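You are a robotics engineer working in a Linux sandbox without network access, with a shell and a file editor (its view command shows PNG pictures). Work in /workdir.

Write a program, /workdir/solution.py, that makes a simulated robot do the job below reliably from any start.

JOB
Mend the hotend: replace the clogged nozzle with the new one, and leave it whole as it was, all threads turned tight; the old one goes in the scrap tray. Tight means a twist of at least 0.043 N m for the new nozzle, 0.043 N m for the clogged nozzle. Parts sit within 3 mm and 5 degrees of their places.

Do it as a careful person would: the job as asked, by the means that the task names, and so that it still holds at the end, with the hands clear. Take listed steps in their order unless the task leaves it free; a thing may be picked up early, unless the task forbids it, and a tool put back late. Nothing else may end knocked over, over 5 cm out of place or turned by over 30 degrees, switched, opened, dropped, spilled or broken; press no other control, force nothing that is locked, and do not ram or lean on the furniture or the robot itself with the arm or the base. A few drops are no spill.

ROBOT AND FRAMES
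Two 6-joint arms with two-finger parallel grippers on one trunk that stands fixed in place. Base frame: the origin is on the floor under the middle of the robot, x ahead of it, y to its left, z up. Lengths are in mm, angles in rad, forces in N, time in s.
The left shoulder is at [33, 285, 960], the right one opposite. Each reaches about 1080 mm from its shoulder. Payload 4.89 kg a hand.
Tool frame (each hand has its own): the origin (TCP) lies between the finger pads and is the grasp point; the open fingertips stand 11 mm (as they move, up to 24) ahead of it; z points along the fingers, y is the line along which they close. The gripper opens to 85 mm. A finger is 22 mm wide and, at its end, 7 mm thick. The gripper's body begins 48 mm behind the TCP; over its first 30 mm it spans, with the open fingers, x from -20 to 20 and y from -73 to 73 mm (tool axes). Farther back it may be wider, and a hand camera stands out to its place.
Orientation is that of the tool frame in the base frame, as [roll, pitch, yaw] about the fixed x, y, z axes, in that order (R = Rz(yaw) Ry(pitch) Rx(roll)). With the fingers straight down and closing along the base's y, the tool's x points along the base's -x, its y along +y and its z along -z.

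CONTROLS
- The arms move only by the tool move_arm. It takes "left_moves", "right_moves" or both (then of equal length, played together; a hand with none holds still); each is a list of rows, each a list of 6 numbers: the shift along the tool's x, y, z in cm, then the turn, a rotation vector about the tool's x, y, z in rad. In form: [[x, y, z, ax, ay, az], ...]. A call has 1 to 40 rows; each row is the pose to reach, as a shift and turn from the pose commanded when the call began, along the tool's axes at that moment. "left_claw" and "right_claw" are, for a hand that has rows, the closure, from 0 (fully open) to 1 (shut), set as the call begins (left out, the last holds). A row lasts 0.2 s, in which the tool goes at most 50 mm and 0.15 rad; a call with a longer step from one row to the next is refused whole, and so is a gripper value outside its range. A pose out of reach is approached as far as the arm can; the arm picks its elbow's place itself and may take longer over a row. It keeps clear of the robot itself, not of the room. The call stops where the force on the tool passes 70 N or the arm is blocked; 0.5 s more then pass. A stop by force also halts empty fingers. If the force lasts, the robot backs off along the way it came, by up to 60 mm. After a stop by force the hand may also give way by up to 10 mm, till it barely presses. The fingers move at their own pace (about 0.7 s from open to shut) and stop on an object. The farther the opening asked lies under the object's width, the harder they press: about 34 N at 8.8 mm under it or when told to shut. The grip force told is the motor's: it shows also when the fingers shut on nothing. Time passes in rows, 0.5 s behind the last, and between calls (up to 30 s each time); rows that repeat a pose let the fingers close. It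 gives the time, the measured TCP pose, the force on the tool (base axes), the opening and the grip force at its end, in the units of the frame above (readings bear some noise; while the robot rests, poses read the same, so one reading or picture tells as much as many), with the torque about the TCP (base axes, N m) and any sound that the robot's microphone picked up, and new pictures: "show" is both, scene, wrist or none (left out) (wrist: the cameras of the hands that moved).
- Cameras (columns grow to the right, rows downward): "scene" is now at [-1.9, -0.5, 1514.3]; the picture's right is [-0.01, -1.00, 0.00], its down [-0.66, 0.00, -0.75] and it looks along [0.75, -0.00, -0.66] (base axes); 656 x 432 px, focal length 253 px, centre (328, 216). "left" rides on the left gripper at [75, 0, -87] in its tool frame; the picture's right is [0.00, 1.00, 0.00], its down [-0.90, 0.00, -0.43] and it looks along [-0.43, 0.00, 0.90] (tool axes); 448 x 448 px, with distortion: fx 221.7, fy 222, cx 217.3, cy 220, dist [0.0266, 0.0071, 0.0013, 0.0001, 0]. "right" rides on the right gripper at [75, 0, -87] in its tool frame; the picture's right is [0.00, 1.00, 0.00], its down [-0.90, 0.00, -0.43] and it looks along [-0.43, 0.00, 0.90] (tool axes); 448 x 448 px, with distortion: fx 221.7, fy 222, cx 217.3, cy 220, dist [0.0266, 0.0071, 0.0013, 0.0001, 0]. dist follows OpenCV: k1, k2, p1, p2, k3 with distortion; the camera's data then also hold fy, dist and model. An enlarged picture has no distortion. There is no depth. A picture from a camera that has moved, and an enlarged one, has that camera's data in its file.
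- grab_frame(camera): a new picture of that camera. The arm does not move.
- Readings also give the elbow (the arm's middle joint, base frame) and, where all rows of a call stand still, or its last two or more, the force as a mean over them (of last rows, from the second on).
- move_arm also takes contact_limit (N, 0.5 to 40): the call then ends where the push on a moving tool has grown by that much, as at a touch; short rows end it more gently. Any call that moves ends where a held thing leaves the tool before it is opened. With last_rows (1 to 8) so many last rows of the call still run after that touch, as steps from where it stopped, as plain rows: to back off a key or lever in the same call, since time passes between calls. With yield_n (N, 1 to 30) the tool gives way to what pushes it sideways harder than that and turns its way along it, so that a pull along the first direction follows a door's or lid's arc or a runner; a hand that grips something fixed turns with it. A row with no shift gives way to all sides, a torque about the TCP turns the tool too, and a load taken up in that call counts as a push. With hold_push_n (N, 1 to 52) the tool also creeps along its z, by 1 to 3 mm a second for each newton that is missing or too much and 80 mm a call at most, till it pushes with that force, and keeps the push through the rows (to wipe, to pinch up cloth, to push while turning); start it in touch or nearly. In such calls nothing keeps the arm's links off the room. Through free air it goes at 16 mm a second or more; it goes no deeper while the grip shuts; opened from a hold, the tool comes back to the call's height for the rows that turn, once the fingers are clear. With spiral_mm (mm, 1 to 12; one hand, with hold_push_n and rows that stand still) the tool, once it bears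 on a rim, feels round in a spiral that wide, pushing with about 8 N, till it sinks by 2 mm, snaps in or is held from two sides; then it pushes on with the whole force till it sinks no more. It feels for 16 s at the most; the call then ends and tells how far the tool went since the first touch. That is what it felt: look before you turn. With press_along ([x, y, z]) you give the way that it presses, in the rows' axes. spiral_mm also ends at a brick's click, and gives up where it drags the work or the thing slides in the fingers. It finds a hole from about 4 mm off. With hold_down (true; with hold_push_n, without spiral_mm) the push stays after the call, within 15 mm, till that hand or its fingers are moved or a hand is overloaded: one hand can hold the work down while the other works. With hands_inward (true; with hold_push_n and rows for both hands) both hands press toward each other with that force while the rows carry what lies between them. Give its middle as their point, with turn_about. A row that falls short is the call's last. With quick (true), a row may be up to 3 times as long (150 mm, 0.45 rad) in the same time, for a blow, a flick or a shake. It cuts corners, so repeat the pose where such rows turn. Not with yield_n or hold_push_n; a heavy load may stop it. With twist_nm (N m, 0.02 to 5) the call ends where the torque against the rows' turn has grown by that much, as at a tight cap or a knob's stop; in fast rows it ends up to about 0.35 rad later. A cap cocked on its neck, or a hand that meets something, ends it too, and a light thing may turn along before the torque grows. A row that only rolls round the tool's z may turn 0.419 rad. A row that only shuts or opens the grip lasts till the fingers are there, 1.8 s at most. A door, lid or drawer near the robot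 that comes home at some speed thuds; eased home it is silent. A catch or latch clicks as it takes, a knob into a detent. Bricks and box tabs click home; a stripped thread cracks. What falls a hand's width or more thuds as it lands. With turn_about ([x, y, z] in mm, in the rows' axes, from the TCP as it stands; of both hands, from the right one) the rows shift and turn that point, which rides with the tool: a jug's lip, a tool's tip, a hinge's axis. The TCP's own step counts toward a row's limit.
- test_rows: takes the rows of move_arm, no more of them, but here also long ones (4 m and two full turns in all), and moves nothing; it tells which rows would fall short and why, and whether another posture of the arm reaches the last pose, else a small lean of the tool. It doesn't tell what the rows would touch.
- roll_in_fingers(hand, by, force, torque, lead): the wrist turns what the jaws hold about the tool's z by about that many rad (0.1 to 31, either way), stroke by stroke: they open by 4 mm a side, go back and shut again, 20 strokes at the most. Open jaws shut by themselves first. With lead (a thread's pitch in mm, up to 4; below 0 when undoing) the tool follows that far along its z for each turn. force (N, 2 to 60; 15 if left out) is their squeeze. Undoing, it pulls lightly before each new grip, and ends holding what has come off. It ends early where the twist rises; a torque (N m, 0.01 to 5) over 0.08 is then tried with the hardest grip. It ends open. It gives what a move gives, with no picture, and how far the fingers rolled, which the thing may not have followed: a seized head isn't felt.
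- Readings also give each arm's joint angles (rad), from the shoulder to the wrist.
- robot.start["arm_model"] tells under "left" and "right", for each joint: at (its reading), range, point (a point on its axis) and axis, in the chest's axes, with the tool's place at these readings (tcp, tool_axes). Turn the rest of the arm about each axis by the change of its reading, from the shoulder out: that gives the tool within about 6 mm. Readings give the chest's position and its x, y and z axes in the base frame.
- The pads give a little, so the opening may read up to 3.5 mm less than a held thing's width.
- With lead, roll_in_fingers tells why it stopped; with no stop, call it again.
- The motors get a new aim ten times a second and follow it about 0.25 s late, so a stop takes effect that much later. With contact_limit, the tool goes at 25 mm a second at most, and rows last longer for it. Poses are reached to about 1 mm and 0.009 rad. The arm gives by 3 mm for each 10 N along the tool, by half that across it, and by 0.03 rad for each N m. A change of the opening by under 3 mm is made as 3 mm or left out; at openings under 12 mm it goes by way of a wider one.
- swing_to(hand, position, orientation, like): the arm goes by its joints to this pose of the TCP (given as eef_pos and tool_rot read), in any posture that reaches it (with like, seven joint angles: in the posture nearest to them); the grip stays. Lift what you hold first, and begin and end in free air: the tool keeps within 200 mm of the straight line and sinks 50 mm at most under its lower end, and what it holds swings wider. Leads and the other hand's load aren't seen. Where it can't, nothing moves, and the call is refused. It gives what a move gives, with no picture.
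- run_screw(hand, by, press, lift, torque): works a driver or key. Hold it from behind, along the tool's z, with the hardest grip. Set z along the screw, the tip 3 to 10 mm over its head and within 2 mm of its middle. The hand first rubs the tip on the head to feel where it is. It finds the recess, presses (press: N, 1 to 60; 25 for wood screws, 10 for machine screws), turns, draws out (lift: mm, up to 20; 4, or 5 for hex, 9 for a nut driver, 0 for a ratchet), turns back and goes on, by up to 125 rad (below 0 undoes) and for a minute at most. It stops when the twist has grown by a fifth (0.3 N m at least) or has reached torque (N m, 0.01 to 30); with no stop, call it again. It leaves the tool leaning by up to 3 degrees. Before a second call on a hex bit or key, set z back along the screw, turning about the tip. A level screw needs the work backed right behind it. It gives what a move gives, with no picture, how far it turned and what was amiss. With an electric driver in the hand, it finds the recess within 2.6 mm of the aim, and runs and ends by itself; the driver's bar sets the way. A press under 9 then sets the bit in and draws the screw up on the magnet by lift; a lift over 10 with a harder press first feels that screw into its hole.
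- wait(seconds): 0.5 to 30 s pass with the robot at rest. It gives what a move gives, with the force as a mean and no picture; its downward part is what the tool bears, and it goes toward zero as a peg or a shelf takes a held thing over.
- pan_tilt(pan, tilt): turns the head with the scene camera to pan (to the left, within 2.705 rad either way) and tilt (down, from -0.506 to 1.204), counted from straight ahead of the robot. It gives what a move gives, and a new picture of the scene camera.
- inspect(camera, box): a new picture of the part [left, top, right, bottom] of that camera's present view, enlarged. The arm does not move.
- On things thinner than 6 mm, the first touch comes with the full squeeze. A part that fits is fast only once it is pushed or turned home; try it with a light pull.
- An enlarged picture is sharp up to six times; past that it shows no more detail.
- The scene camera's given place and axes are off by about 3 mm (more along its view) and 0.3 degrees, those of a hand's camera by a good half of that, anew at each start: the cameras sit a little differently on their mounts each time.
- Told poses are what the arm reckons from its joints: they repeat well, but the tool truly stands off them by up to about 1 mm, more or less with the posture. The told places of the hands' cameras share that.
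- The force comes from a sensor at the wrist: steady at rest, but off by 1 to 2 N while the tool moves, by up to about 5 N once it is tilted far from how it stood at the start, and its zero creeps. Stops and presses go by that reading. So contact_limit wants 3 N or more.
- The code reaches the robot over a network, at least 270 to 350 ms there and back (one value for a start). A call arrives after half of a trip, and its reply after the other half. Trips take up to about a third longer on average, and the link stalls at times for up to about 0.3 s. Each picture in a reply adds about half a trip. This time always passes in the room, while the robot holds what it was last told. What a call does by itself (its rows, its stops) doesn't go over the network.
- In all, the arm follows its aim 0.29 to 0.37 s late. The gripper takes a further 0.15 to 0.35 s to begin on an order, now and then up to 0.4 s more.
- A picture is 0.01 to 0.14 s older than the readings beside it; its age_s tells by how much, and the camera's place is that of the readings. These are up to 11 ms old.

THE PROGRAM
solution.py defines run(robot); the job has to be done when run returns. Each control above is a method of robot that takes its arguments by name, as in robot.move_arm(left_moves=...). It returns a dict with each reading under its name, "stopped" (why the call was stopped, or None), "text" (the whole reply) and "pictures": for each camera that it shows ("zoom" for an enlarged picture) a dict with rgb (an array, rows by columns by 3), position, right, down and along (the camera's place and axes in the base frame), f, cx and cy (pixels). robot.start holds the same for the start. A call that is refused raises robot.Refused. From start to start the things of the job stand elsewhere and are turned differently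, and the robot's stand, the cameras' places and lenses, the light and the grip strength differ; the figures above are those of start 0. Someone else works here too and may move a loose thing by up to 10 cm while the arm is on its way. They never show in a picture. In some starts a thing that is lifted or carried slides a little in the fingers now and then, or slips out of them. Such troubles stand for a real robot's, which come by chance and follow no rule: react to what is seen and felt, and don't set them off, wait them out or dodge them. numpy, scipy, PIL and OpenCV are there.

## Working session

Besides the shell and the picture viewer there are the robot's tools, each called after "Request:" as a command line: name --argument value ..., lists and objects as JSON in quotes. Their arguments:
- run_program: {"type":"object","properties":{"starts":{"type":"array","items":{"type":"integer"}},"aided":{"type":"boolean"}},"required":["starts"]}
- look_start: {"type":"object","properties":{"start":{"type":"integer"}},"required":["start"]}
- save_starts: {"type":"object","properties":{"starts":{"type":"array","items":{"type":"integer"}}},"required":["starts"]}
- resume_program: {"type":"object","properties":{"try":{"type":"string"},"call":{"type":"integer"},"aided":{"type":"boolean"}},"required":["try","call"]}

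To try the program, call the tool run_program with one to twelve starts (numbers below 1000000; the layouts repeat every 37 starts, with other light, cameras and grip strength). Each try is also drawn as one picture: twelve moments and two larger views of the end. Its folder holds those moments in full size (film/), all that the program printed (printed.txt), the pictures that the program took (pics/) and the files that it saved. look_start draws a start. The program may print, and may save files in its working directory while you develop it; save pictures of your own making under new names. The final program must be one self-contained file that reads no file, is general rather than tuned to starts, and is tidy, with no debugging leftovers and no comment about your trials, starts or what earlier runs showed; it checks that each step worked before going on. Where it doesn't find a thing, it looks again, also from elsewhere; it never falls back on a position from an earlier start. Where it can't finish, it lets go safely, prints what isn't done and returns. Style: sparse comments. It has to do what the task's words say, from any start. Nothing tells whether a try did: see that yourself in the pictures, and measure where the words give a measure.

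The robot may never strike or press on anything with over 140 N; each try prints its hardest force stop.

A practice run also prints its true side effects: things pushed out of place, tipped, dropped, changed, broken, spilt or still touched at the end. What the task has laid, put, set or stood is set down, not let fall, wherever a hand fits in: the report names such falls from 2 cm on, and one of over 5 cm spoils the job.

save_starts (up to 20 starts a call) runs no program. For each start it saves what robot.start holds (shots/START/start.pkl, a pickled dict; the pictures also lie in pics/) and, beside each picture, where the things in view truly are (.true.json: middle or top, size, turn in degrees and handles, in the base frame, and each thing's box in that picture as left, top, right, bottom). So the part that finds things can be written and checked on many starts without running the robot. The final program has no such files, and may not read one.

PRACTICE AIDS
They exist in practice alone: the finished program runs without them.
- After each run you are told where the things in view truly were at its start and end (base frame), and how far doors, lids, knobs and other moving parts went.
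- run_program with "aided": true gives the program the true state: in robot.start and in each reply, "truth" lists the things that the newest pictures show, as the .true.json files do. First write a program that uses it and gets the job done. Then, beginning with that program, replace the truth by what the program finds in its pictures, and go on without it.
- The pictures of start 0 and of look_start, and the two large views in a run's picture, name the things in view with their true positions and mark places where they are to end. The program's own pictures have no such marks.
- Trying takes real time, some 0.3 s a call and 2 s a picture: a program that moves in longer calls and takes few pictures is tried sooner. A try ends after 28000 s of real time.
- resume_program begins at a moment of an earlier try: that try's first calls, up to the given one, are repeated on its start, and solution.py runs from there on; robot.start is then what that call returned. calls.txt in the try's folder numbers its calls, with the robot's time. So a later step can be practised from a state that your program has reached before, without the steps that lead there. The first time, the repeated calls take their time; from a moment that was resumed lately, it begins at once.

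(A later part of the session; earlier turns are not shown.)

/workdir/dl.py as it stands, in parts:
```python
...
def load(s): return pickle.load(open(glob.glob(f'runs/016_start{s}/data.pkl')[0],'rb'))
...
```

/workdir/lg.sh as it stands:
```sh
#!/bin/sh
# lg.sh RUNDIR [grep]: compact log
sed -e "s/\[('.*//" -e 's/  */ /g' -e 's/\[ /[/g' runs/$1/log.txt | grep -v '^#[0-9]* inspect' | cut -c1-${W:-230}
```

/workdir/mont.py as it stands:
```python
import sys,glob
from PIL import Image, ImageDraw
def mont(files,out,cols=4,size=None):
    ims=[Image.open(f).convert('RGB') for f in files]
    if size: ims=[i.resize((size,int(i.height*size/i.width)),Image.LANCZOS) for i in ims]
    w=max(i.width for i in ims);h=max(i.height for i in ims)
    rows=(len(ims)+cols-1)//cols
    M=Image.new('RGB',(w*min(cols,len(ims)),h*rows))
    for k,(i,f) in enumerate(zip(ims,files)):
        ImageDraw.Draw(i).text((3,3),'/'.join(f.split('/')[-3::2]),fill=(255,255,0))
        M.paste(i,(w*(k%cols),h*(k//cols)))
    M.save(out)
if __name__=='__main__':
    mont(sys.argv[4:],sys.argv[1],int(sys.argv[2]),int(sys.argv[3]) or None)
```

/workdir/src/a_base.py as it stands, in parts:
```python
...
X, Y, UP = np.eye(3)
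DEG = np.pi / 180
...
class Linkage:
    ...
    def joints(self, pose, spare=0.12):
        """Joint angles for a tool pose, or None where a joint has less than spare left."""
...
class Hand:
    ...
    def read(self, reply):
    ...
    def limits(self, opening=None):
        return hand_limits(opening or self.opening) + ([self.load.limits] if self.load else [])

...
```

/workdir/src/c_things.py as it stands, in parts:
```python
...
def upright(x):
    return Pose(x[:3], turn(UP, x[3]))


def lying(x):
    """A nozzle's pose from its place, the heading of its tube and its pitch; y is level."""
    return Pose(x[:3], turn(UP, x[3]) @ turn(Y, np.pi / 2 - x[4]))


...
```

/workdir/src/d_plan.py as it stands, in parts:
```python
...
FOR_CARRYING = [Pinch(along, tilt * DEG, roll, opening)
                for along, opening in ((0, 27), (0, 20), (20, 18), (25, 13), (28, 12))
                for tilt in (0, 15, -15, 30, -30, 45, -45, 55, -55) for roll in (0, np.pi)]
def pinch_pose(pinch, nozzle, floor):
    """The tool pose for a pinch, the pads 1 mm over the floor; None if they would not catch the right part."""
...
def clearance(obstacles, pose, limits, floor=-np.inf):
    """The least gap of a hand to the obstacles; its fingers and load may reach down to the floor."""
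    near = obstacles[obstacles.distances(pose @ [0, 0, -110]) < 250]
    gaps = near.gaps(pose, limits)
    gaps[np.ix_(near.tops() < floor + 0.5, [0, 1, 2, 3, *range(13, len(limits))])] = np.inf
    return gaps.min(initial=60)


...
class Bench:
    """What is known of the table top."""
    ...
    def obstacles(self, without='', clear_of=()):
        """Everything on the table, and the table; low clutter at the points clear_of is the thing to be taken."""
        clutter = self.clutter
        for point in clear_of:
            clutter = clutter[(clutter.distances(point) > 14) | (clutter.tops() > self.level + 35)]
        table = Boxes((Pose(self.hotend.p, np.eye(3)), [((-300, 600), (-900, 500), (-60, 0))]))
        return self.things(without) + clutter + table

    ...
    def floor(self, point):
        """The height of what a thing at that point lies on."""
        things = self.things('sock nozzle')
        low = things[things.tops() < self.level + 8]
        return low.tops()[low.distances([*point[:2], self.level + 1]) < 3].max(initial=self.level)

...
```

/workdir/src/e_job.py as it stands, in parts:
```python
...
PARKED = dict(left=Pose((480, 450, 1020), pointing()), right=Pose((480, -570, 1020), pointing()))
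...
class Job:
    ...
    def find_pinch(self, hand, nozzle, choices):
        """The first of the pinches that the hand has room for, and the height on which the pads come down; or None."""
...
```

Request:
run_program --starts '[13,27,36,2,15,21,29,20]' --aided true

```text
start 13: the program ran to its end; ended at 350 s after 86 calls; force stops 0; side effects: none; picture: runs/020_start13/film.png
truly, at the start (base frame, mm): silicone sock middle [823.0, -52.0, 811.0], turned -90.0 degrees; scrap top [937.0, 81.0, 744.0], turned 156.0 degrees; bearing pack middle [783.0, -302.0, 748.0], turned -6.0 degrees; brown mailer left front ear middle [704.0, -474.0, 741.0], turned to -0.0 degrees (shut 90.0, open 0.0); brown mailer left inner wall middle [784.0, -400.0, 741.0], turned to 0.0 degrees (shut 90.0, open 0.0); brown mailer left wall top middle [784.0, -432.0, 741.0], turned to 0.0 degrees (shut 90.0, open 0.0)
truly, at the end (base frame, mm): new nozzle middle [786.0, -46.0, 747.0], turned -136.0 degrees; silicone sock middle [724.0, -168.0, 750.0], turned -90.0 degrees; scrap top [937.0, 81.0, 744.0], turned 156.0 degrees; brown mailer front wall middle [703.0, -582.0, 741.0], turned to 0.0 degrees (shut 90.0, open 0.0); brown mailer left front ear middle [704.0, -474.0, 741.0], turned to -0.0 degrees (shut 90.0, open 0.0); brown mailer right front ear middle [704.0, -690.0, 741.0], turned to -0.0 degrees (shut 90.0, open 0.0); brown mailer middle [784.0, -582.0, 741.0], turned -90.0 degrees; brown mailer left outer wall middle [784.0, -464.0, 741.0], turned to -0.0 degrees (shut 90.0, open 0.0); brown mailer right outer wall middle [784.0, -700.0, 741.0], turned to -0.0 degrees (shut 90.0, open 0.0); brown mailer left wall top middle [784.0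, -432.0, 741.0], turned to 0.0 degrees (shut 90.0, open 0.0); brown mailer right wall top middle [784.0, -732.0, 741.0], turned to 0.0 degrees (shut 90.0, open 0.0); brown mailer left inner wall middle [784.0, -400.0, 741.0], turned to 0.0 degrees (shut 90.0, open 0.0)
truly, parts that move: brown mailer left front ear turns from 90 (shut) to 0 (open) degrees: -0 at the start, -0 to -0 on the way, -0 at the end; brown mailer left inner wall turns from 90 (shut) to 0 (open) degrees: 0 at the start, 0 to 0 on the way, 0 at the end; brown mailer left wall top turns from 90 (shut) to 0 (open) degrees: 0 at the start, 0 to 0 on the way, 0 at the end; brown mailer front wall turns from 90 (shut) to 0 (open) degrees: 0 at the start, 0 to 0 on the way, 0 at the end; brown mailer right front ear turns from 90 (shut) to 0 (open) degrees: -0 at the start, -0 to -0 on the way, -0 at the end; brown mailer left outer wall turns from 90 (shut) to 0 (open) degrees: -0 at the start, -0 to -0 on the way, -0 at the end; brown mailer right outer wall turns from 90 (shut) to 0 (open) degrees: -0 at the start, -0 to -0 on the way, -0 at the end; brown mailer right wall top turns from 90 (shut) to 0 (open) degrees: 0 at the start, 0 to 0 on the way, 0 at the end
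fit_new: the fingers have no room at the new nozzle
fit_new: the fingers have no room at the new nozzle
fit_new: the fingers have no room at the new nozzle
fit_new: the fingers have no room at the new nozzle
fit_new: the fingers have no room at the new nozzle
fit_new: the fingers have no room at the new nozzle
Not done: screw the new nozzle in tight; put the sock back on

start 27: the program ran to its end; ended at 396 s after 113 calls; force stops 0; side effects: none; picture: runs/020_start27/film.png
truly, at the start (base frame, mm): new nozzle middle [850.0, -68.0, 751.0], turned -101.0 degrees; silicone sock middle [823.0, -52.0, 811.0], turned -90.0 degrees; scrap top [938.0, -133.0, 744.0], turned -107.0 degrees; brown mailer left front ear middle [704.0, -474.0, 741.0], turned to -0.0 degrees (shut 90.0, open 0.0); bearing pack middle [783.0, -302.0, 748.0], turned -6.0 degrees; brown mailer left inner wall middle [784.0, -400.0, 741.0], turned to 0.0 degrees (shut 90.0, open 0.0); brown mailer left wall top middle [784.0, -432.0, 741.0], turned to 0.0 degrees (shut 90.0, open 0.0); brown mailer left outer wall middle [784.0, -464.0, 741.0], turned to -0.0 degrees (shut 90.0, open 0.0); brown mailer front wall middle [703.0, -582.0, 741.0], turned to 0.0 degrees (shut 90.0, open 0.0); brown mailer middle [784.0, -582.0, 741.0], turned -90.0 degrees; brown mailer left back ear middle [864.0, -474.0, 741.0], turned to 0.0 degrees (shut 90.0, open 0.0)
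truly, at the end (base frame, mm): new nozzle middle [850.0, -68.0, 751.0], turned -101.0 degrees; silicone sock middle [723.0, -168.0, 750.0], turned -90.0 degrees; clogged nozzle middle [932.0, -142.0, 751.0], turned 128.0 degrees; scrap top [938.0, -133.0, 744.0], turned -107.0 degrees; brown mailer front wall middle [703.0, -582.0, 741.0], turned to 0.0 degrees (shut 90.0, open 0.0); brown mailer left front ear middle [704.0, -474.0, 741.0], turned to -0.0 degrees (shut 90.0, open 0.0); brown mailer right front ear middle [704.0, -690.0, 741.0], turned to -0.0 degrees (shut 90.0, open 0.0); brown mailer middle [784.0, -582.0, 741.0], turned -90.0 degrees; brown mailer left outer wall middle [784.0, -464.0, 741.0], turned to -0.0 degrees (shut 90.0, open 0.0); brown mailer right outer wall middle [784.0, -700.0, 741.0], turned to -0.0 degrees (shut 90.0, open 0.0); brown mailer left wall top middle [784.0, -432.0, 741.0], turned to 0.0 degrees (shut 90.0, open 0.0); brown mailer right wall top middle [784.0, -732.0, 741.0], turned to 0.0 degrees (shut 90.0, open 0.0); brown mailer left inner wall middle [784.0, -400.0, 741.0], turned to 0.0 degrees (shut 90.0, open 0.0)
truly, parts that move: brown mailer left front ear turns from 90 (shut) to 0 (open) degrees: -0 at the start, -0 to -0 on the way, -0 at the end; brown mailer left inner wall turns from 90 (shut) to 0 (open) degrees: 0 at the start, 0 to 0 on the way, 0 at the end; brown mailer left wall top turns from 90 (shut) to 0 (open) degrees: 0 at the start, 0 to 0 on the way, 0 at the end; brown mailer left outer wall turns from 90 (shut) to 0 (open) degrees: -0 at the start, -0 to -0 on the way, -0 at the end; brown mailer front wall turns from 90 (shut) to 0 (open) degrees: 0 at the start, 0 to 0 on the way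, 0 at the end; brown mailer left back ear turns from 90 (shut) to 0 (open) degrees: 0 at the start, 0 to 0 on the way, 0 at the end; brown mailer right front ear turns from 90 (shut) to 0 (open) degrees: -0 at the start, -0 to -0 on the way, -0 at the end; brown mailer right outer wall turns from 90 (shut) to 0 (open) degrees: -0 at the start, -0 to -0 on the way, -0 at the end
take_sock_off: the right arm stopped: stopped in row 17 (right hand): the held thing left the tool; the commanded pose is now the measured one
fit_new: the fingers have no room at the new nozzle
fit_new: the fingers have no room at the new nozzle
fit_new: the fingers have no room at the new nozzle
fit_new: the fingers have no room at the new nozzle
fit_new: the fingers have no room at the new nozzle
fit_new: the fingers have no room at the new nozzle
Not done: screw the new nozzle in tight; put the sock back on

start 36: the program ran to its end; ended at 559 s after 119 calls; force stops 0; side effects: none; picture: runs/020_start36/film.png
truly, at the start (base frame, mm): silicone sock middle [823.0, -52.0, 811.0], turned -90.0 degrees; scrap top [928.0, -155.0, 744.0], turned -64.0 degrees; bearing pack middle [783.0, -302.0, 748.0], turned -6.0 degrees; brown mailer left front ear middle [704.0, -474.0, 741.0], turned to -0.0 degrees (shut 90.0, open 0.0)
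truly, at the end (base frame, mm): new nozzle middle [823.0, -52.0, 807.0], turned -156.0 degrees; silicone sock middle [823.0, -52.0, 811.0], turned -89.0 degrees; scrap top [928.0, -155.0, 744.0], turned -64.0 degrees; brown mailer front wall middle [703.0, -582.0, 741.0], turned to 0.0 degrees (shut 90.0, open 0.0); brown mailer left front ear middle [704.0, -474.0, 741.0], turned to -0.0 degrees (shut 90.0, open 0.0); brown mailer right front ear middle [704.0, -690.0, 741.0], turned to -0.0 degrees (shut 90.0, open 0.0); brown mailer middle [784.0, -582.0, 741.0], turned -90.0 degrees; brown mailer left outer wall middle [784.0, -464.0, 741.0], turned to -0.0 degrees (shut 90.0, open 0.0); brown mailer right outer wall middle [784.0, -700.0, 741.0], turned to -0.0 degrees (shut 90.0, open 0.0); brown mailer left wall top middle [784.0, -432.0, 741.0], turned to 0.0 degrees (shut 90.0, open 0.0); brown mailer right wall top middle [784.0, -732.0, 741.0], turned to 0.0 degrees (shut 90.0, open 0.0); brown mailer left inner wall middle [784.0, -400.0, 741.0], turned to 0.0 degrees (shut 90.0, open 0.0)
truly, parts that move: brown mailer left front ear turns from 90 (shut) to 0 (open) degrees: -0 at the start, -0 to -0 on the way, -0 at the end; brown mailer front wall turns from 90 (shut) to 0 (open) degrees: 0 at the start, 0 to 0 on the way, 0 at the end; brown mailer right front ear turns from 90 (shut) to 0 (open) degrees: -0 at the start, -0 to -0 on the way, -0 at the end; brown mailer left outer wall turns from 90 (shut) to 0 (open) degrees: -0 at the start, -0 to -0 on the way, -0 at the end; brown mailer right outer wall turns from 90 (shut) to 0 (open) degrees: -0 at the start, -0 to -0 on the way, -0 at the end; brown mailer left wall top turns from 90 (shut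) to 0 (open) degrees: 0 at the start, 0 to 0 on the way, 0 at the end; brown mailer right wall top turns from 90 (shut) to 0 (open) degrees: 0 at the start, 0 to 0 on the way, 0 at the end; brown mailer left inner wall turns from 90 (shut) to 0 (open) degrees: 0 at the start, 0 to 0 on the way, 0 at the end
The hotend is mended.

start 2: the program ran to its end; ended at 598 s after 128 calls; force stops 0; side effects: none; picture: runs/020_start2/film.png
truly, at the start (base frame, mm): new nozzle middle [900.0, 158.0, 746.0], turned 111.0 degrees; silicone sock middle [823.0, -52.0, 811.0], turned -90.0 degrees; scrap top [906.0, -3.0, 744.0], turned 103.0 degrees; bearing pack middle [783.0, -302.0, 748.0], turned -6.0 degrees; brown mailer left inner wall middle [784.0, -400.0, 741.0], turned to 0.0 degrees (shut 90.0, open 0.0); brown mailer left wall top middle [784.0, -432.0, 741.0], turned to 0.0 degrees (shut 90.0, open 0.0); brown mailer left front ear middle [704.0, -474.0, 741.0], turned to -0.0 degrees (shut 90.0, open 0.0); brown mailer left outer wall middle [784.0, -464.0, 741.0], turned to -0.0 degrees (shut 90.0, open 0.0)
truly, at the end (base frame, mm): new nozzle middle [823.0, -52.0, 807.0], turned -131.0 degrees; silicone sock middle [823.0, -52.0, 811.0], turned -90.0 degrees; clogged nozzle middle [902.0, -9.0, 751.0], turned 138.0 degrees; scrap top [906.0, -3.0, 744.0], turned 103.0 degrees; brown mailer front wall middle [703.0, -582.0, 741.0], turned to 0.0 degrees (shut 90.0, open 0.0); brown mailer left front ear middle [704.0, -474.0, 741.0], turned to -0.0 degrees (shut 90.0, open 0.0); brown mailer right front ear middle [704.0, -690.0, 741.0], turned to -0.0 degrees (shut 90.0, open 0.0); brown mailer middle [784.0, -582.0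, 741.0], turned -90.0 degrees; brown mailer left outer wall middle [784.0, -464.0, 741.0], turned to -0.0 degrees (shut 90.0, open 0.0); brown mailer right outer wall middle [784.0, -700.0, 741.0], turned to -0.0 degrees (shut 90.0, open 0.0); brown mailer left wall top middle [784.0, -432.0, 741.0], turned to 0.0 degrees (shut 90.0, open 0.0); brown mailer right wall top middle [784.0, -732.0, 741.0], turned to 0.0 degrees (shut 90.0, open 0.0); brown mailer left inner wall middle [784.0, -400.0, 741.0], turned to 0.0 degrees (shut 90.0, open 0.0)
truly, parts that move: brown mailer left inner wall turns from 90 (shut) to 0 (open) degrees: 0 at the start, 0 to 0 on the way, 0 at the end; brown mailer left wall top turns from 90 (shut) to 0 (open) degrees: 0 at the start, 0 to 0 on the way, 0 at the end; brown mailer left front ear turns from 90 (shut) to 0 (open) degrees: -0 at the start, -0 to -0 on the way, -0 at the end; brown mailer left outer wall turns from 90 (shut) to 0 (open) degrees: -0 at the start, -0 to -0 on the way, -0 at the end; brown mailer front wall turns from 90 (shut) to 0 (open) degrees: 0 at the start, 0 to 0 on the way, 0 at the end; brown mailer right front ear turns from 90 (shut) to 0 (open) degrees: -0 at the start, -0 to -0 on the way, -0 at the end; brown mailer right outer wall turns from 90 (shut) to 0 (open) degrees: -0 at the start, -0 to -0 on the way, -0 at the end; brown mailer right wall top turns from 90 (shut) to 0 (open) degrees: 0 at the start, 0 to 0 on the way, 0 at the end
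fit_new: the new nozzle is not home and tight
The hotend is mended.

start 15: the program ran to its end; ended at 534 s after 119 calls; force stops 0; side effects: none; picture: runs/020_start15/film.png
truly, at the start (base frame, mm): silicone sock middle [823.0, -152.0, 811.0], turned -90.0 degrees; scrap top [888.0, -360.0, 744.0], turned -77.0 degrees; brown mailer left front ear middle [704.0, -574.0, 741.0], turned to -0.0 degrees (shut 90.0, open 0.0); brown mailer left inner wall middle [784.0, -500.0, 741.0], turned to 0.0 degrees (shut 90.0, open 0.0); brown mailer left wall top middle [784.0, -532.0, 741.0], turned to 0.0 degrees (shut 90.0, open 0.0); bearing pack middle [783.0, -402.0, 748.0], turned -6.0 degrees; brown mailer left outer wall middle [784.0, -564.0, 741.0], turned to -0.0 degrees (shut 90.0, open 0.0); brown mailer front wall middle [703.0, -682.0, 741.0], turned to 0.0 degrees (shut 90.0, open 0.0); brown mailer middle [784.0, -682.0, 741.0], turned -90.0 degrees; brown mailer left back ear middle [864.0, -574.0, 741.0], turned to 0.0 degrees (shut 90.0, open 0.0); scrap tray middle [888.0, -360.0, 751.0], turned -77.0 degrees
truly, at the end (base frame, mm): new nozzle middle [823.0, -152.0, 807.0], turned -116.0 degrees; silicone sock middle [823.0, -152.0, 811.0], turned -89.0 degrees; clogged nozzle middle [883.0, -363.0, 751.0], turned 114.0 degrees; scrap top [888.0, -360.0, 744.0], turned -77.0 degrees; brown mailer left front ear middle [704.0, -574.0, 741.0], turned to -0.0 degrees (shut 90.0, open 0.0); brown mailer front wall middle [703.0, -682.0, 741.0], turned to 0.0 degrees (shut 90.0, open 0.0); brown mailer left outer wall middle [784.0, -564.0, 741.0], turned to -0.0 degrees (shut 90.0, open 0.0); brown mailer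 left wall top middle [784.0, -532.0, 741.0], turned to 0.0 degrees (shut 90.0, open 0.0); brown mailer left inner wall middle [784.0, -500.0, 741.0], turned to 0.0 degrees (shut 90.0, open 0.0); brown mailer right front ear middle [704.0, -790.0, 741.0], turned to -0.0 degrees (shut 90.0, open 0.0); brown mailer middle [784.0, -682.0, 741.0], turned -90.0 degrees; bearing pack middle [783.0, -402.0, 748.0], turned -6.0 degrees
truly, parts that move: brown mailer left front ear turns from 90 (shut) to 0 (open) degrees: -0 at the start, -0 to -0 on the way, -0 at the end; brown mailer left inner wall turns from 90 (shut) to 0 (open) degrees: 0 at the start, 0 to 0 on the way, 0 at the end; brown mailer left wall top turns from 90 (shut) to 0 (open) degrees: 0 at the start, 0 to 0 on the way, 0 at the end; brown mailer left outer wall turns from 90 (shut) to 0 (open) degrees: -0 at the start, -0 to -0 on the way, -0 at the end; brown mailer front wall turns from 90 (shut) to 0 (open) degrees: 0 at the start, 0 to 0 on the way, 0 at the end; brown mailer left back ear turns from 90 (shut) to 0 (open) degrees: 0 at the start, 0 to 0 on the way, 0 at the end; brown mailer right front ear turns from 90 (shut) to 0 (open) degrees: -0 at the start, -0 to -0 on the way, -0 at the end; brown mailer left lid wing turns from 90 (shut) to 0 (open) degrees: 0 at the start, 0 to 0 on the way, 0 at the end
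The hotend is mended.

start 21: the program ran to its end; ended at 539 s after 118 calls; force stops 0; side effects: none; picture: runs/020_start21/film.png
truly, at the start (base frame, mm): silicone sock middle [823.0, -102.0, 811.0], turned -90.0 degrees; scrap top [924.0, 44.0, 744.0], turned 158.0 degrees; bearing pack middle [783.0, -352.0, 748.0], turned -6.0 degrees; brown mailer left front ear middle [704.0, -524.0, 741.0], turned to -0.0 degrees (shut 90.0, open 0.0); brown mailer left inner wall middle [784.0, -450.0, 741.0], turned to 0.0 degrees (shut 90.0, open 0.0); brown mailer left wall top middle [784.0, -482.0, 741.0], turned to 0.0 degrees (shut 90.0, open 0.0); brown mailer left outer wall middle [784.0, -514.0, 741.0], turned to -0.0 degrees (shut 90.0, open 0.0)
truly, at the end (base frame, mm): new nozzle middle [823.0, -102.0, 807.0], turned 158.0 degrees; silicone sock middle [823.0, -102.0, 811.0], turned -90.0 degrees; scrap top [924.0, 44.0, 744.0], turned 158.0 degrees; brown mailer left front ear middle [704.0, -524.0, 741.0], turned to -0.0 degrees (shut 90.0, open 0.0); brown mailer front wall middle [703.0, -632.0, 741.0], turned to 0.0 degrees (shut 90.0, open 0.0); brown mailer right front ear middle [704.0, -740.0, 741.0], turned to -0.0 degrees (shut 90.0, open 0.0); brown mailer left outer wall middle [784.0, -514.0, 741.0], turned to -0.0 degrees (shut 90.0, open 0.0); brown mailer middle [784.0, -632.0, 741.0], turned -90.0 degrees; brown mailer left wall top middle [784.0, -482.0, 741.0], turned to 0.0 degrees (shut 90.0, open 0.0); brown mailer left inner wall middle [784.0, -450.0, 741.0], turned to 0.0 degrees (shut 90.0, open 0.0); brown mailer right outer wall middle [784.0, -750.0, 741.0], turned to -0.0 degrees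 (shut 90.0, open 0.0)
truly, parts that move: brown mailer left front ear turns from 90 (shut) to 0 (open) degrees: -0 at the start, -0 to -0 on the way, -0 at the end; brown mailer left inner wall turns from 90 (shut) to 0 (open) degrees: 0 at the start, 0 to 0 on the way, 0 at the end; brown mailer left wall top turns from 90 (shut) to 0 (open) degrees: 0 at the start, 0 to 0 on the way, 0 at the end; brown mailer left outer wall turns from 90 (shut) to 0 (open) degrees: -0 at the start, -0 to -0 on the way, -0 at the end; brown mailer front wall turns from 90 (shut) to 0 (open) degrees: 0 at the start, 0 to 0 on the way, 0 at the end; brown mailer right front ear turns from 90 (shut) to 0 (open) degrees: -0 at the start, -0 to -0 on the way, -0 at the end; brown mailer right outer wall turns from 90 (shut) to 0 (open) degrees: -0 at the start, -0 to -0 on the way, -0 at the end; brown mailer left back ear turns from 90 (shut) to 0 (open) degrees: 0 at the start, 0 to 0 on the way, 0 at the end
The hotend is mended.

start 29: the program ran to its end; ended at 548 s after 117 calls; force stops 0; side effects: none; picture: runs/020_start29/film.png
truly, at the start (base frame, mm): new nozzle middle [730.0, -63.0, 746.0], turned -111.0 degrees; silicone sock middle [823.0, -52.0, 811.0], turned -90.0 degrees; scrap top [815.0, -142.0, 744.0], turned -179.0 degrees; bearing pack middle [783.0, -302.0, 748.0], turned -6.0 degrees; brown mailer left inner wall middle [784.0, -400.0, 741.0], turned to 0.0 degrees (shut 90.0, open 0.0); brown mailer left front ear middle [704.0, -474.0, 741.0], turned to -0.0 degrees (shut 90.0, open 0.0); brown mailer left wall top middle [784.0, -432.0, 741.0], turned to 0.0 degrees (shut 90.0, open 0.0); brown mailer left outer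 wall middle [784.0, -464.0, 741.0], turned to -0.0 degrees (shut 90.0, open 0.0); brown mailer left back ear middle [864.0, -474.0, 741.0], turned to 0.0 degrees (shut 90.0, open 0.0); brown mailer front wall middle [703.0, -582.0, 741.0], turned to 0.0 degrees (shut 90.0, open 0.0); scrap tray middle [815.0, -142.0, 751.0], turned -179.0 degrees; brown mailer middle [784.0, -582.0, 741.0], turned -90.0 degrees; brown mailer back wall middle [866.0, -582.0, 741.0], turned to -0.0 degrees (shut 90.0, open 0.0); brown mailer left lid wing middle [946.0, -484.0, 741.0], turned to 0.0 degrees (shut 90.0, open 0.0)
truly, at the end (base frame, mm): new nozzle middle [823.0, -52.0, 807.0], turned -87.0 degrees; silicone sock middle [823.0, -52.0, 811.0], turned -90.0 degrees; clogged nozzle middle [810.0, -154.0, 751.0], turned 117.0 degrees; scrap top [815.0, -142.0, 744.0], turned -179.0 degrees; brown mailer front wall middle [703.0, -582.0, 741.0], turned to 0.0 degrees (shut 90.0, open 0.0); brown mailer left front ear middle [704.0, -474.0, 741.0], turned to -0.0 degrees (shut 90.0, open 0.0); brown mailer right front ear middle [704.0, -690.0, 741.0], turned to -0.0 degrees (shut 90.0, open 0.0); brown mailer middle [784.0, -582.0, 741.0], turned -90.0 degrees; brown mailer left outer wall middle [784.0, -464.0, 741.0], turned to -0.0 degrees (shut 90.0, open 0.0); brown mailer right outer wall middle [784.0, -700.0, 741.0], turned to -0.0 degrees (shut 90.0, open 0.0); brown mailer left wall top middle [784.0, -432.0, 741.0], turned to 0.0 degrees (shut 90.0, open 0.0); brown mailer right wall top middle [784.0, -732.0, 741.0], turned to 0.0 degrees (shut 90.0, open 0.0); brown mailer left inner wall middle [784.0, -400.0, 741.0], turned to 0.0 degrees (shut 90.0, open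 0.0)
truly, parts that move: brown mailer left inner wall turns from 90 (shut) to 0 (open) degrees: 0 at the start, 0 to 0 on the way, 0 at the end; brown mailer left front ear turns from 90 (shut) to 0 (open) degrees: -0 at the start, -0 to -0 on the way, -0 at the end; brown mailer left wall top turns from 90 (shut) to 0 (open) degrees: 0 at the start, 0 to 0 on the way, 0 at the end; brown mailer left outer wall turns from 90 (shut) to 0 (open) degrees: -0 at the start, -0 to -0 on the way, -0 at the end; brown mailer left back ear turns from 90 (shut) to 0 (open) degrees: 0 at the start, 0 to 0 on the way, 0 at the end; brown mailer front wall turns from 90 (shut) to 0 (open) degrees: 0 at the start, 0 to 0 on the way, 0 at the end; brown mailer back wall turns from 90 (shut) to 0 (open) degrees: -0 at the start, -0 to -0 on the way, -0 at the end; brown mailer left lid wing turns from 90 (shut) to 0 (open) degrees: 0 at the start, 0 to 0 on the way, 0 at the end
The hotend is mended.

start 20: the program ran to its end; ended at 535 s after 117 calls; force stops 0; side effects: none; picture: runs/020_start20/film.png
truly, at the start (base frame, mm): new nozzle middle [701.0, -39.0, 746.0], turned -80.0 degrees; silicone sock middle [773.0, -102.0, 811.0], turned -90.0 degrees; scrap top [784.0, -224.0, 744.0], turned -87.0 degrees; brown mailer left front ear middle [654.0, -524.0, 741.0], turned to -0.0 degrees (shut 90.0, open 0.0); brown mailer left inner wall middle [734.0, -450.0, 741.0], turned to 0.0 degrees (shut 90.0, open 0.0); brown mailer left wall top middle [734.0, -482.0, 741.0], turned to 0.0 degrees (shut 90.0, open 0.0); brown mailer left outer wall middle [734.0, -514.0, 741.0], turned to -0.0 degrees (shut 90.0, open 0.0); bearing pack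 middle [733.0, -352.0, 748.0], turned -6.0 degrees; brown mailer front wall middle [653.0, -632.0, 741.0], turned to 0.0 degrees (shut 90.0, open 0.0); brown mailer middle [734.0, -632.0, 741.0], turned -90.0 degrees; brown mailer left back ear middle [814.0, -524.0, 741.0], turned to 0.0 degrees (shut 90.0, open 0.0); brown mailer back wall middle [816.0, -632.0, 741.0], turned to -0.0 degrees (shut 90.0, open 0.0); scrap tray middle [784.0, -224.0, 751.0], turned -87.0 degrees; brown mailer right front ear middle [654.0, -740.0, 741.0], turned to -0.0 degrees (shut 90.0, open 0.0); brown mailer left lid wing middle [896.0, -534.0, 741.0], turned to 0.0 degrees (shut 90.0, open 0.0)
truly, at the end (base frame, mm): new nozzle middle [773.0, -102.0, 807.0], turned -91.0 degrees; silicone sock middle [773.0, -102.0, 811.0], turned -91.0 degrees; clogged nozzle middle [785.0, -242.0, 751.0], turned -70.0 degrees; scrap top [784.0, -224.0, 744.0], turned -87.0 degrees; brown mailer left front ear middle [654.0, -524.0, 741.0], turned to -0.0 degrees (shut 90.0, open 0.0); brown mailer front wall middle [653.0, -632.0, 741.0], turned to 0.0 degrees (shut 90.0, open 0.0); brown mailer right front ear middle [654.0, -740.0, 741.0], turned to -0.0 degrees (shut 90.0, open 0.0); brown mailer left outer wall middle [734.0, -514.0, 741.0], turned to -0.0 degrees (shut 90.0, open 0.0); brown mailer middle [734.0, -632.0, 741.0], turned -90.0 degrees; brown mailer left wall top middle [734.0, -482.0, 741.0], turned to 0.0 degrees (shut 90.0, open 0.0); brown mailer left inner wall middle [734.0, -450.0, 741.0], turned to 0.0 degrees (shut 90.0, open 0.0); brown mailer right outer wall middle [734.0, -750.0, 741.0], turned to -0.0 degrees (shut 90.0, open 0.0); bearing pack middle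 [733.0, -352.0, 748.0], turned -6.0 degrees; brown mailer left back ear middle [814.0, -524.0, 741.0], turned to 0.0 degrees (shut 90.0, open 0.0); brown mailer back wall middle [816.0, -632.0, 741.0], turned to -0.0 degrees (shut 90.0, open 0.0)
truly, parts that move: brown mailer left front ear turns from 90 (shut) to 0 (open) degrees: -0 at the start, -0 to -0 on the way, -0 at the end; brown mailer left inner wall turns from 90 (shut) to 0 (open) degrees: 0 at the start, 0 to 0 on the way, 0 at the end; brown mailer left wall top turns from 90 (shut) to 0 (open) degrees: 0 at the start, 0 to 0 on the way, 0 at the end; brown mailer left outer wall turns from 90 (shut) to 0 (open) degrees: -0 at the start, -0 to -0 on the way, -0 at the end; brown mailer front wall turns from 90 (shut) to 0 (open) degrees: 0 at the start, 0 to 0 on the way, 0 at the end; brown mailer left back ear turns from 90 (shut) to 0 (open) degrees: 0 at the start, 0 to 0 on the way, 0 at the end; brown mailer back wall turns from 90 (shut) to 0 (open) degrees: -0 at the start, -0 to -0 on the way, -0 at the end; brown mailer right front ear turns from 90 (shut) to 0 (open) degrees: -0 at the start, -0 to -0 on the way, -0 at the end
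The hotend is mended.
```

```bash
cd /workdir; grep -E "^#(2[2-9]|3[0-9]|4[0-4]) |TROUBLE|fit " runs/020_start27/log.txt | sed -n '/#22 /,/#44 /p' | sed -e 's/  */ /g' -e "s/, ('clogge.*//" | cut -c1-230; grep -E "nozzle_near" runs/020_start27/log.txt | grep fit | sed -n '3,6p'; echo; W=200 ./lg.sh 020_start2 | grep -E "tighten|TROUBLE" | cut -c1-200 | sed -n '3,22p'; grep -h "fit nozzle_height" runs/020*/log.txt | cut -c1-140
```

```text
#22 51 R travel<sock_on_hotend<spot_sock [823. -53. 877.4] F [ 0.1 0.1 -0.6] tz 0.0 o 45.2 0.2 
#23 inspect right sock_on_hotend<spot_sock<lift_sock [('new no', [850.0, -68.0, 751.0]), ('silico', [823.0, -52.0, 811.0])
 fit sock_on_hotend<spot_sock [23] [823. -52.1 821.7] moved [ 0.2 0.2 -0. ] turn 0.3 share 1.0
 fit sock_on_hotend<spot_sock [23] [822.9 -52.1 821.9] moved [ 0. 0.2 -4.8] turn 0.3 share 1.0
 fit sock_on_hotend<spot_sock [23] [822.7 -52.1 822.2] moved [-0.1 0.2 -9.5] turn 0.4 share 1.0
#24 55 R approach<lift_sock<take_sock_off [822.7 -51.9 827.5] F [0.2 0. 0.4] tz 0.03 o 45.2 0.0 
#25 58 R grip<lift_sock<take_sock_off [822.4 -52. 827.4] F [ 0.6 -0.2 0.4] tz 0.01 o 26.7 28.4 
#26 61 R shift<lift_sock<take_sock_off [822.1 -51.9 863.4] F [ 0.4 0.1 -0.9] tz 0.0 o 26.7 28.1 ['heard: pop'] 
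#27 65 R carry<put_sock_aside<take_sock_off [ 723.6 -168.1 801.6] F [-0.3 -0.1 -0.4] tz 0.02 o 20.8 0.0 ['stopped in row 17 (right hand): the held thing left the tool; the commanded pose is now the measured one'] 
!! TROUBLE ('the right arm stopped: stopped in row 17 (right hand): the held thing left the tool; the commanded pose is now the measured one',) carry<put_sock_aside<take_sock_off<attempt
#28 wait recover<attempt [('new no', [850.0, -68.0, 751.0]), ('silico', [738.0, -177.0, 750.0])
#29 70 R recover<attempt [ 723.7 -168.1 841.9] F [-0.2 -0.3 -0.4] tz 0.01 o 20.8 0.1 
#30 72 R travel<spot_sock<lift_sock [ 723.3 -168.1 808.1] F [ 0.2 -0.3 0.2] tz 0.02 o 44.9 0.0 
#31 inspect right sock_near<spot_sock<lift_sock [('new no', [850.0, -68.0, 751.0]), ('silico', [738.0, -177.0, 750.0]), ('scrap ', [938.0, -133.0, 751.0])] 
 fit sock_candidates<sock_near [31] [ 738.9 -177.6 760.8] moved [-0.2 1.1 0.1] turn 0.4 share 1.0
#32 74 R travel<spot_sock<lift_sock [ 738.9 -177.6 808.9] F [-0.4 0. 0. ] tz 0.02 o 44.9 0.1 
#33 inspect right sock_near<spot_sock<lift_sock [('new no', [850.0, -68.0, 751.0]), ('silico', [738.0, -177.0, 750.0]), ('scrap ', [938.0, -133.0, 751.0])] 
 fit sock_candidates<sock_near [33] [ 738.9 -177.4 760.8] moved [-0.2 0.8 0. ] turn 0.4 share 1.0
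#34 78 R approach<lift_sock<take_sock_off [ 739.1 -177.9 766.7] F [-0.3 -0.6 0.3] tz 0.01 o 44.9 0.1 
#35 81 R grip<lift_sock<take_sock_off [ 739.1 -177.8 766.9] F [-0.4 -0.7 0.6] tz 0.01 o 20.8 4.4 
#36 84 R shift<lift_sock<take_sock_off [ 738.5 -177.5 802.4] F [ 0.7 0.2 -0.8] tz 0.01 o 20.8 4.1 
#37 86 R carry<put_sock_aside<take_sock_off [ 724.7 -168.7 801.3] F [ 0.8 -0.2 -1.1] tz 0.02 o 20.8 3.5 
#38 88 R approach<lower<set_down [ 723.6 -168.3 779.3] F [ 0.3 -0.2 0.8] tz 0.03 o 20.8 4.1 
#39 91 R touch<lower<set_down [ 723.8 -168.2 766.8] F [-0.1 -0.2 0.2] tz 0.03 o 20.8 3.3 ['TOUCH'] 
#40 94 R let_go<set_down<put_sock_aside [ 723.8 -168.2 766.8] F [-0.3 0. -0.2] tz 0.03 o 44.9 0.0 
#41 96 R shift<set_down<put_sock_aside [ 723.7 -168.3 812.7] F [-0.8 0. -0.2] tz 0.02 o 44.9 0.1 
#42 100 R travel<grip_collar<unscrew [822.3 -52.5 868.6] F [-0.4 -0.6 -0.6] tz 0.02 o 25.7 0.1 
#43 103 R approach<grip_collar<unscrew [822.5 -52.4 837.9] F [ 0. -0.9 0.1] tz 0.03 o 25.7 0.1 
#44 104 R settle<approach<grip_collar [823.2 -52.3 836.4] F [ 0.3 -0.3 -0.2] tz 0.01 o 25.7 0.1 
   fit nozzle_near<spot_nozzle [75] [854.1 -61.5 751.7] moved [ 2.8 -2.3 -0. ] turn 7.8 share 0.98
   fit nozzle_near<spot_nozzle [75] [854.1 -61.5 751.7] moved [ 0. -0. -0.] turn 0.1 share 0.98
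   fit nozzle_near<spot_nozzle [79] [854.1 -61.3 751.7] moved [ 2.4 -2.1 -0. ] turn 7.8 share 0.98
   fit nozzle_near<spot_nozzle [79] [854.1 -61.3 751.7] moved [ 0.  0. -0.] turn 0.1 share 0.98

#90 374 R grip<grip_collar<tighten [823.6 -52. 835.8] F [0.6 -1. 0.9] tz -0.01 o 12.7 35.3 
#91 432 R roll<tighten<fit_new [823. -51.9 833.9] F [0.5 0.1 0.6] tz -0.02 o 19.2 0.1 ['fingers rolled: 9.006', 'strokes: 7', 'stopped: the twist at the wrist rose to the torque asked for'] 
#92 435 R grip<tighten<fit_new [823.1 -51.9 833.9] F [1.3 0. 0.7] tz -0.02 o 12.7 35.8 
#93 436 R tighten<fit_new<attempt [823.1 -51.9 833.9] F [0.7 0.3 0.8] tz 0.02 o 12.7 35.9 
#94 438 R tighten<fit_new<attempt [823.1 -51.9 833.9] F [0.5 0.4 0.6] tz -0.01 o 26.4 0.0 
#95 440 R shift<tighten<fit_new [823. -51.8 869.9] F [1.2 -0.1 0.1] tz -0.03 o 26.4 0.2 
!! TROUBLE ('the new nozzle is not home and tight',) tighten<fit_new<attempt
#98 448 R travel<grip_collar<tighten [823.1 -51.6 867.5] F [0.5 0.2 1.2] tz 0.01 o 26.4 0.1 
#99 451 R approach<grip_collar<tighten [823.1 -51.7 837. ] F [0.6 0.5 1.1] tz 0.01 o 26.4 0.1 
#100 453 R grip<grip_collar<tighten [823.1 -52. 837.2] F [0.7 -1. 1.1] tz 0.01 o 12.7 35.4 
#101 524 R roll<tighten<fit_new [822.8 -52.1 835.5] F [-0.2 0. 0.9] tz 0.0 o 19.5 0.0 ['fingers rolled: 14.957', 'strokes: 8', 'stopped: the twist at the wrist rose to the torque asked for'] 
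#102 526 R grip<tighten<fit_new [822.8 -52.1 835.5] F [0.4 0.3 1.1] tz -0.02 o 12.7 35.5 
#103 527 R tighten<fit_new<attempt [822.8 -52.1 835.5] F [0.3 -0.1 0.8] tz 0.15 o 12.7 36.5 
#104 529 R tighten<fit_new<attempt [822.8 -52.1 835.5] F [0.4 0.1 0.6] tz 0.0 o 25.7 0.0 
#105 531 R shift<tighten<fit_new [822.7 -52. 871.3] F [0.4 0.1 0.3] tz -0.01 o 25.7 0.1 
#106 535 R face<nozzle_height<tighten [790.1 -83.1 874.4] F [-0.3 -0.7 2.2] tz 0.11 o 25.7 0.1 
 fit nozzle_height<tighten [107] [822.8 -51.7 739.6] moved [-0.4 0.1 -0.1] turn 0.0 share 0.68
 fit nozzle_height<tighten [107] [822.8 -51.7 814.7] moved [-0. 0. -1.2] turn 0.0 share 0.68
   fit nozzle_height<tighten [97] [ 822.3 -152.   740.1] moved [-0.1 -0.   0. ] turn 0.0 share 0.71
   fit nozzle_height<tighten [97] [ 822.3 -152.   815.2] moved [-0.   0.  -1.2] turn 0.0 share 0.82
   fit nozzle_height<tighten [107] [822.8 -51.7 739.6] moved [-0.4  0.1 -0.1] turn 0.0 share 0.68
   fit nozzle_height<tighten [107] [822.8 -51.7 814.7] moved [-0.   0.  -1.2] turn 0.0 share 0.68
   fit nozzle_height<tighten [96] [ 772.1 -101.6  739.7] moved [-0.3  0.1  0.2] turn 0.0 share 0.7
   fit nozzle_height<tighten [96] [ 772.1 -101.6  814.8] moved [-0.   0.  -1.2] turn 0.0 share 0.78
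   fit nozzle_height<tighten [97] [ 822.3 -101.9  740.4] moved [-0.3 -0.2 -0.4] turn 0.0 share 0.66
   fit nozzle_height<tighten [97] [ 822.2 -101.9  815.5] moved [-0.   0.  -1.2] turn 0.0 share 0.8
   fit nozzle_height<tighten [96] [821.8 -52.7 738.9] moved [-0.2 -0.3 -0.2] turn 0.0 share 0.71
   fit nozzle_height<tighten [96] [821.7 -52.6 814. ] moved [-0.   0.1 -1.2] turn 0.0 share 0.83
   fit nozzle_height<tighten [96] [821.4 -51.2 740.2] moved [-0.5 -0.4 -0.2] turn 0.0 share 0.63
   fit nozzle_height<tighten [96] [821.3 -51.2 815.4] moved [-0.   0.  -1.1] turn 0.0 share 0.74
```

```bash
cd /workdir && cat > off.py <<'EOF'
# offline planning harness
import pickle,numpy as np
for f in ('a_base','b_see','c_things','d_plan','e_job'): exec(open(f'/workdir/src/{f}.py').read())
np.set_printoptions(precision=1,suppress=True,linewidth=170)
class Fake:
    class Refused(Exception): pass
    def __init__(s,n): s.start=pickle.load(open(f'/workdir/shots/{n}/start.pkl','rb'))
def job(n,hot):
    j=Job(Fake(n)); j.bench=Bench(upright([*hot,740,0]))
    for h in j.hands: h.pose=PARKED[h.side]; h.q=h.linkage.joints(h.pose)
    return j
EOF
python3 - <<'EOF'
from off import *
for n,noz in ((13,[780.1,-49.7,746.3,44*DEG,0]),(27,[854.1,-61.4,751.7,-118*DEG,0])):
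    j=job(n,(822.8,-52.3)); nz=lying(noz)
    print(n,j.bench.floor(nz.p),[j.find_pinch(h,nz,FOR_CARRYING) for h in (j.right,j.left)])
    for h in (j.right,j.left):
        ob=j.obstacles(h); res=[]
        for lv in (740,745):
            for p in FOR_CARRYING:
                po=pinch_pose(p,nz,lv)
                if po and h.linkage.joints(po) is not None:
                    res.append((round(min(clearance(ob,po+UP*z,h.limits(p.opening),lv) for z in (0,20,40)),1),lv,p.along,round(p.tilt/DEG),round(p.roll),p.opening))
        print(h.side,[tuple(float(x) for x in r) for r in sorted(res,reverse=True)[:6]])
EOF
R=runs/020_start27; python3 mont.py /tmp/m.png 2 448 $R/fit_075.jpg $R/fit_079.jpg
```

```text
13 740.0 [None, None]
right [(0.0, 745.0, 28.0, 0.0, 3.0, 12.0), (0.0, 745.0, 28.0, 0.0, 0.0, 12.0), (0.0, 745.0, 25.0, 0.0, 3.0, 13.0), (0.0, 745.0, 25.0, 0.0, 0.0, 13.0), (0.0, 745.0, 20.0, 0.0, 3.0, 18.0), (0.0, 745.0, 20.0, 0.0, 0.0, 18.0)]
left [(0.0, 745.0, 28.0, 0.0, 3.0, 12.0), (0.0, 745.0, 28.0, 0.0, 0.0, 12.0), (0.0, 745.0, 25.0, 0.0, 3.0, 13.0), (0.0, 745.0, 25.0, 0.0, 0.0, 13.0), (0.0, 745.0, 20.0, 0.0, 3.0, 18.0), (0.0, 745.0, 20.0, 0.0, 0.0, 18.0)]
27 745.0 [None, None]
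right [(0.0, 745.0, 28.0, 0.0, 3.0, 12.0), (0.0, 745.0, 28.0, 0.0, 0.0, 12.0), (0.0, 745.0, 25.0, 0.0, 3.0, 13.0), (0.0, 745.0, 25.0, 0.0, 0.0, 13.0), (0.0, 745.0, 20.0, 0.0, 3.0, 18.0), (0.0, 745.0, 20.0, 0.0, 0.0, 18.0)]
left []
```

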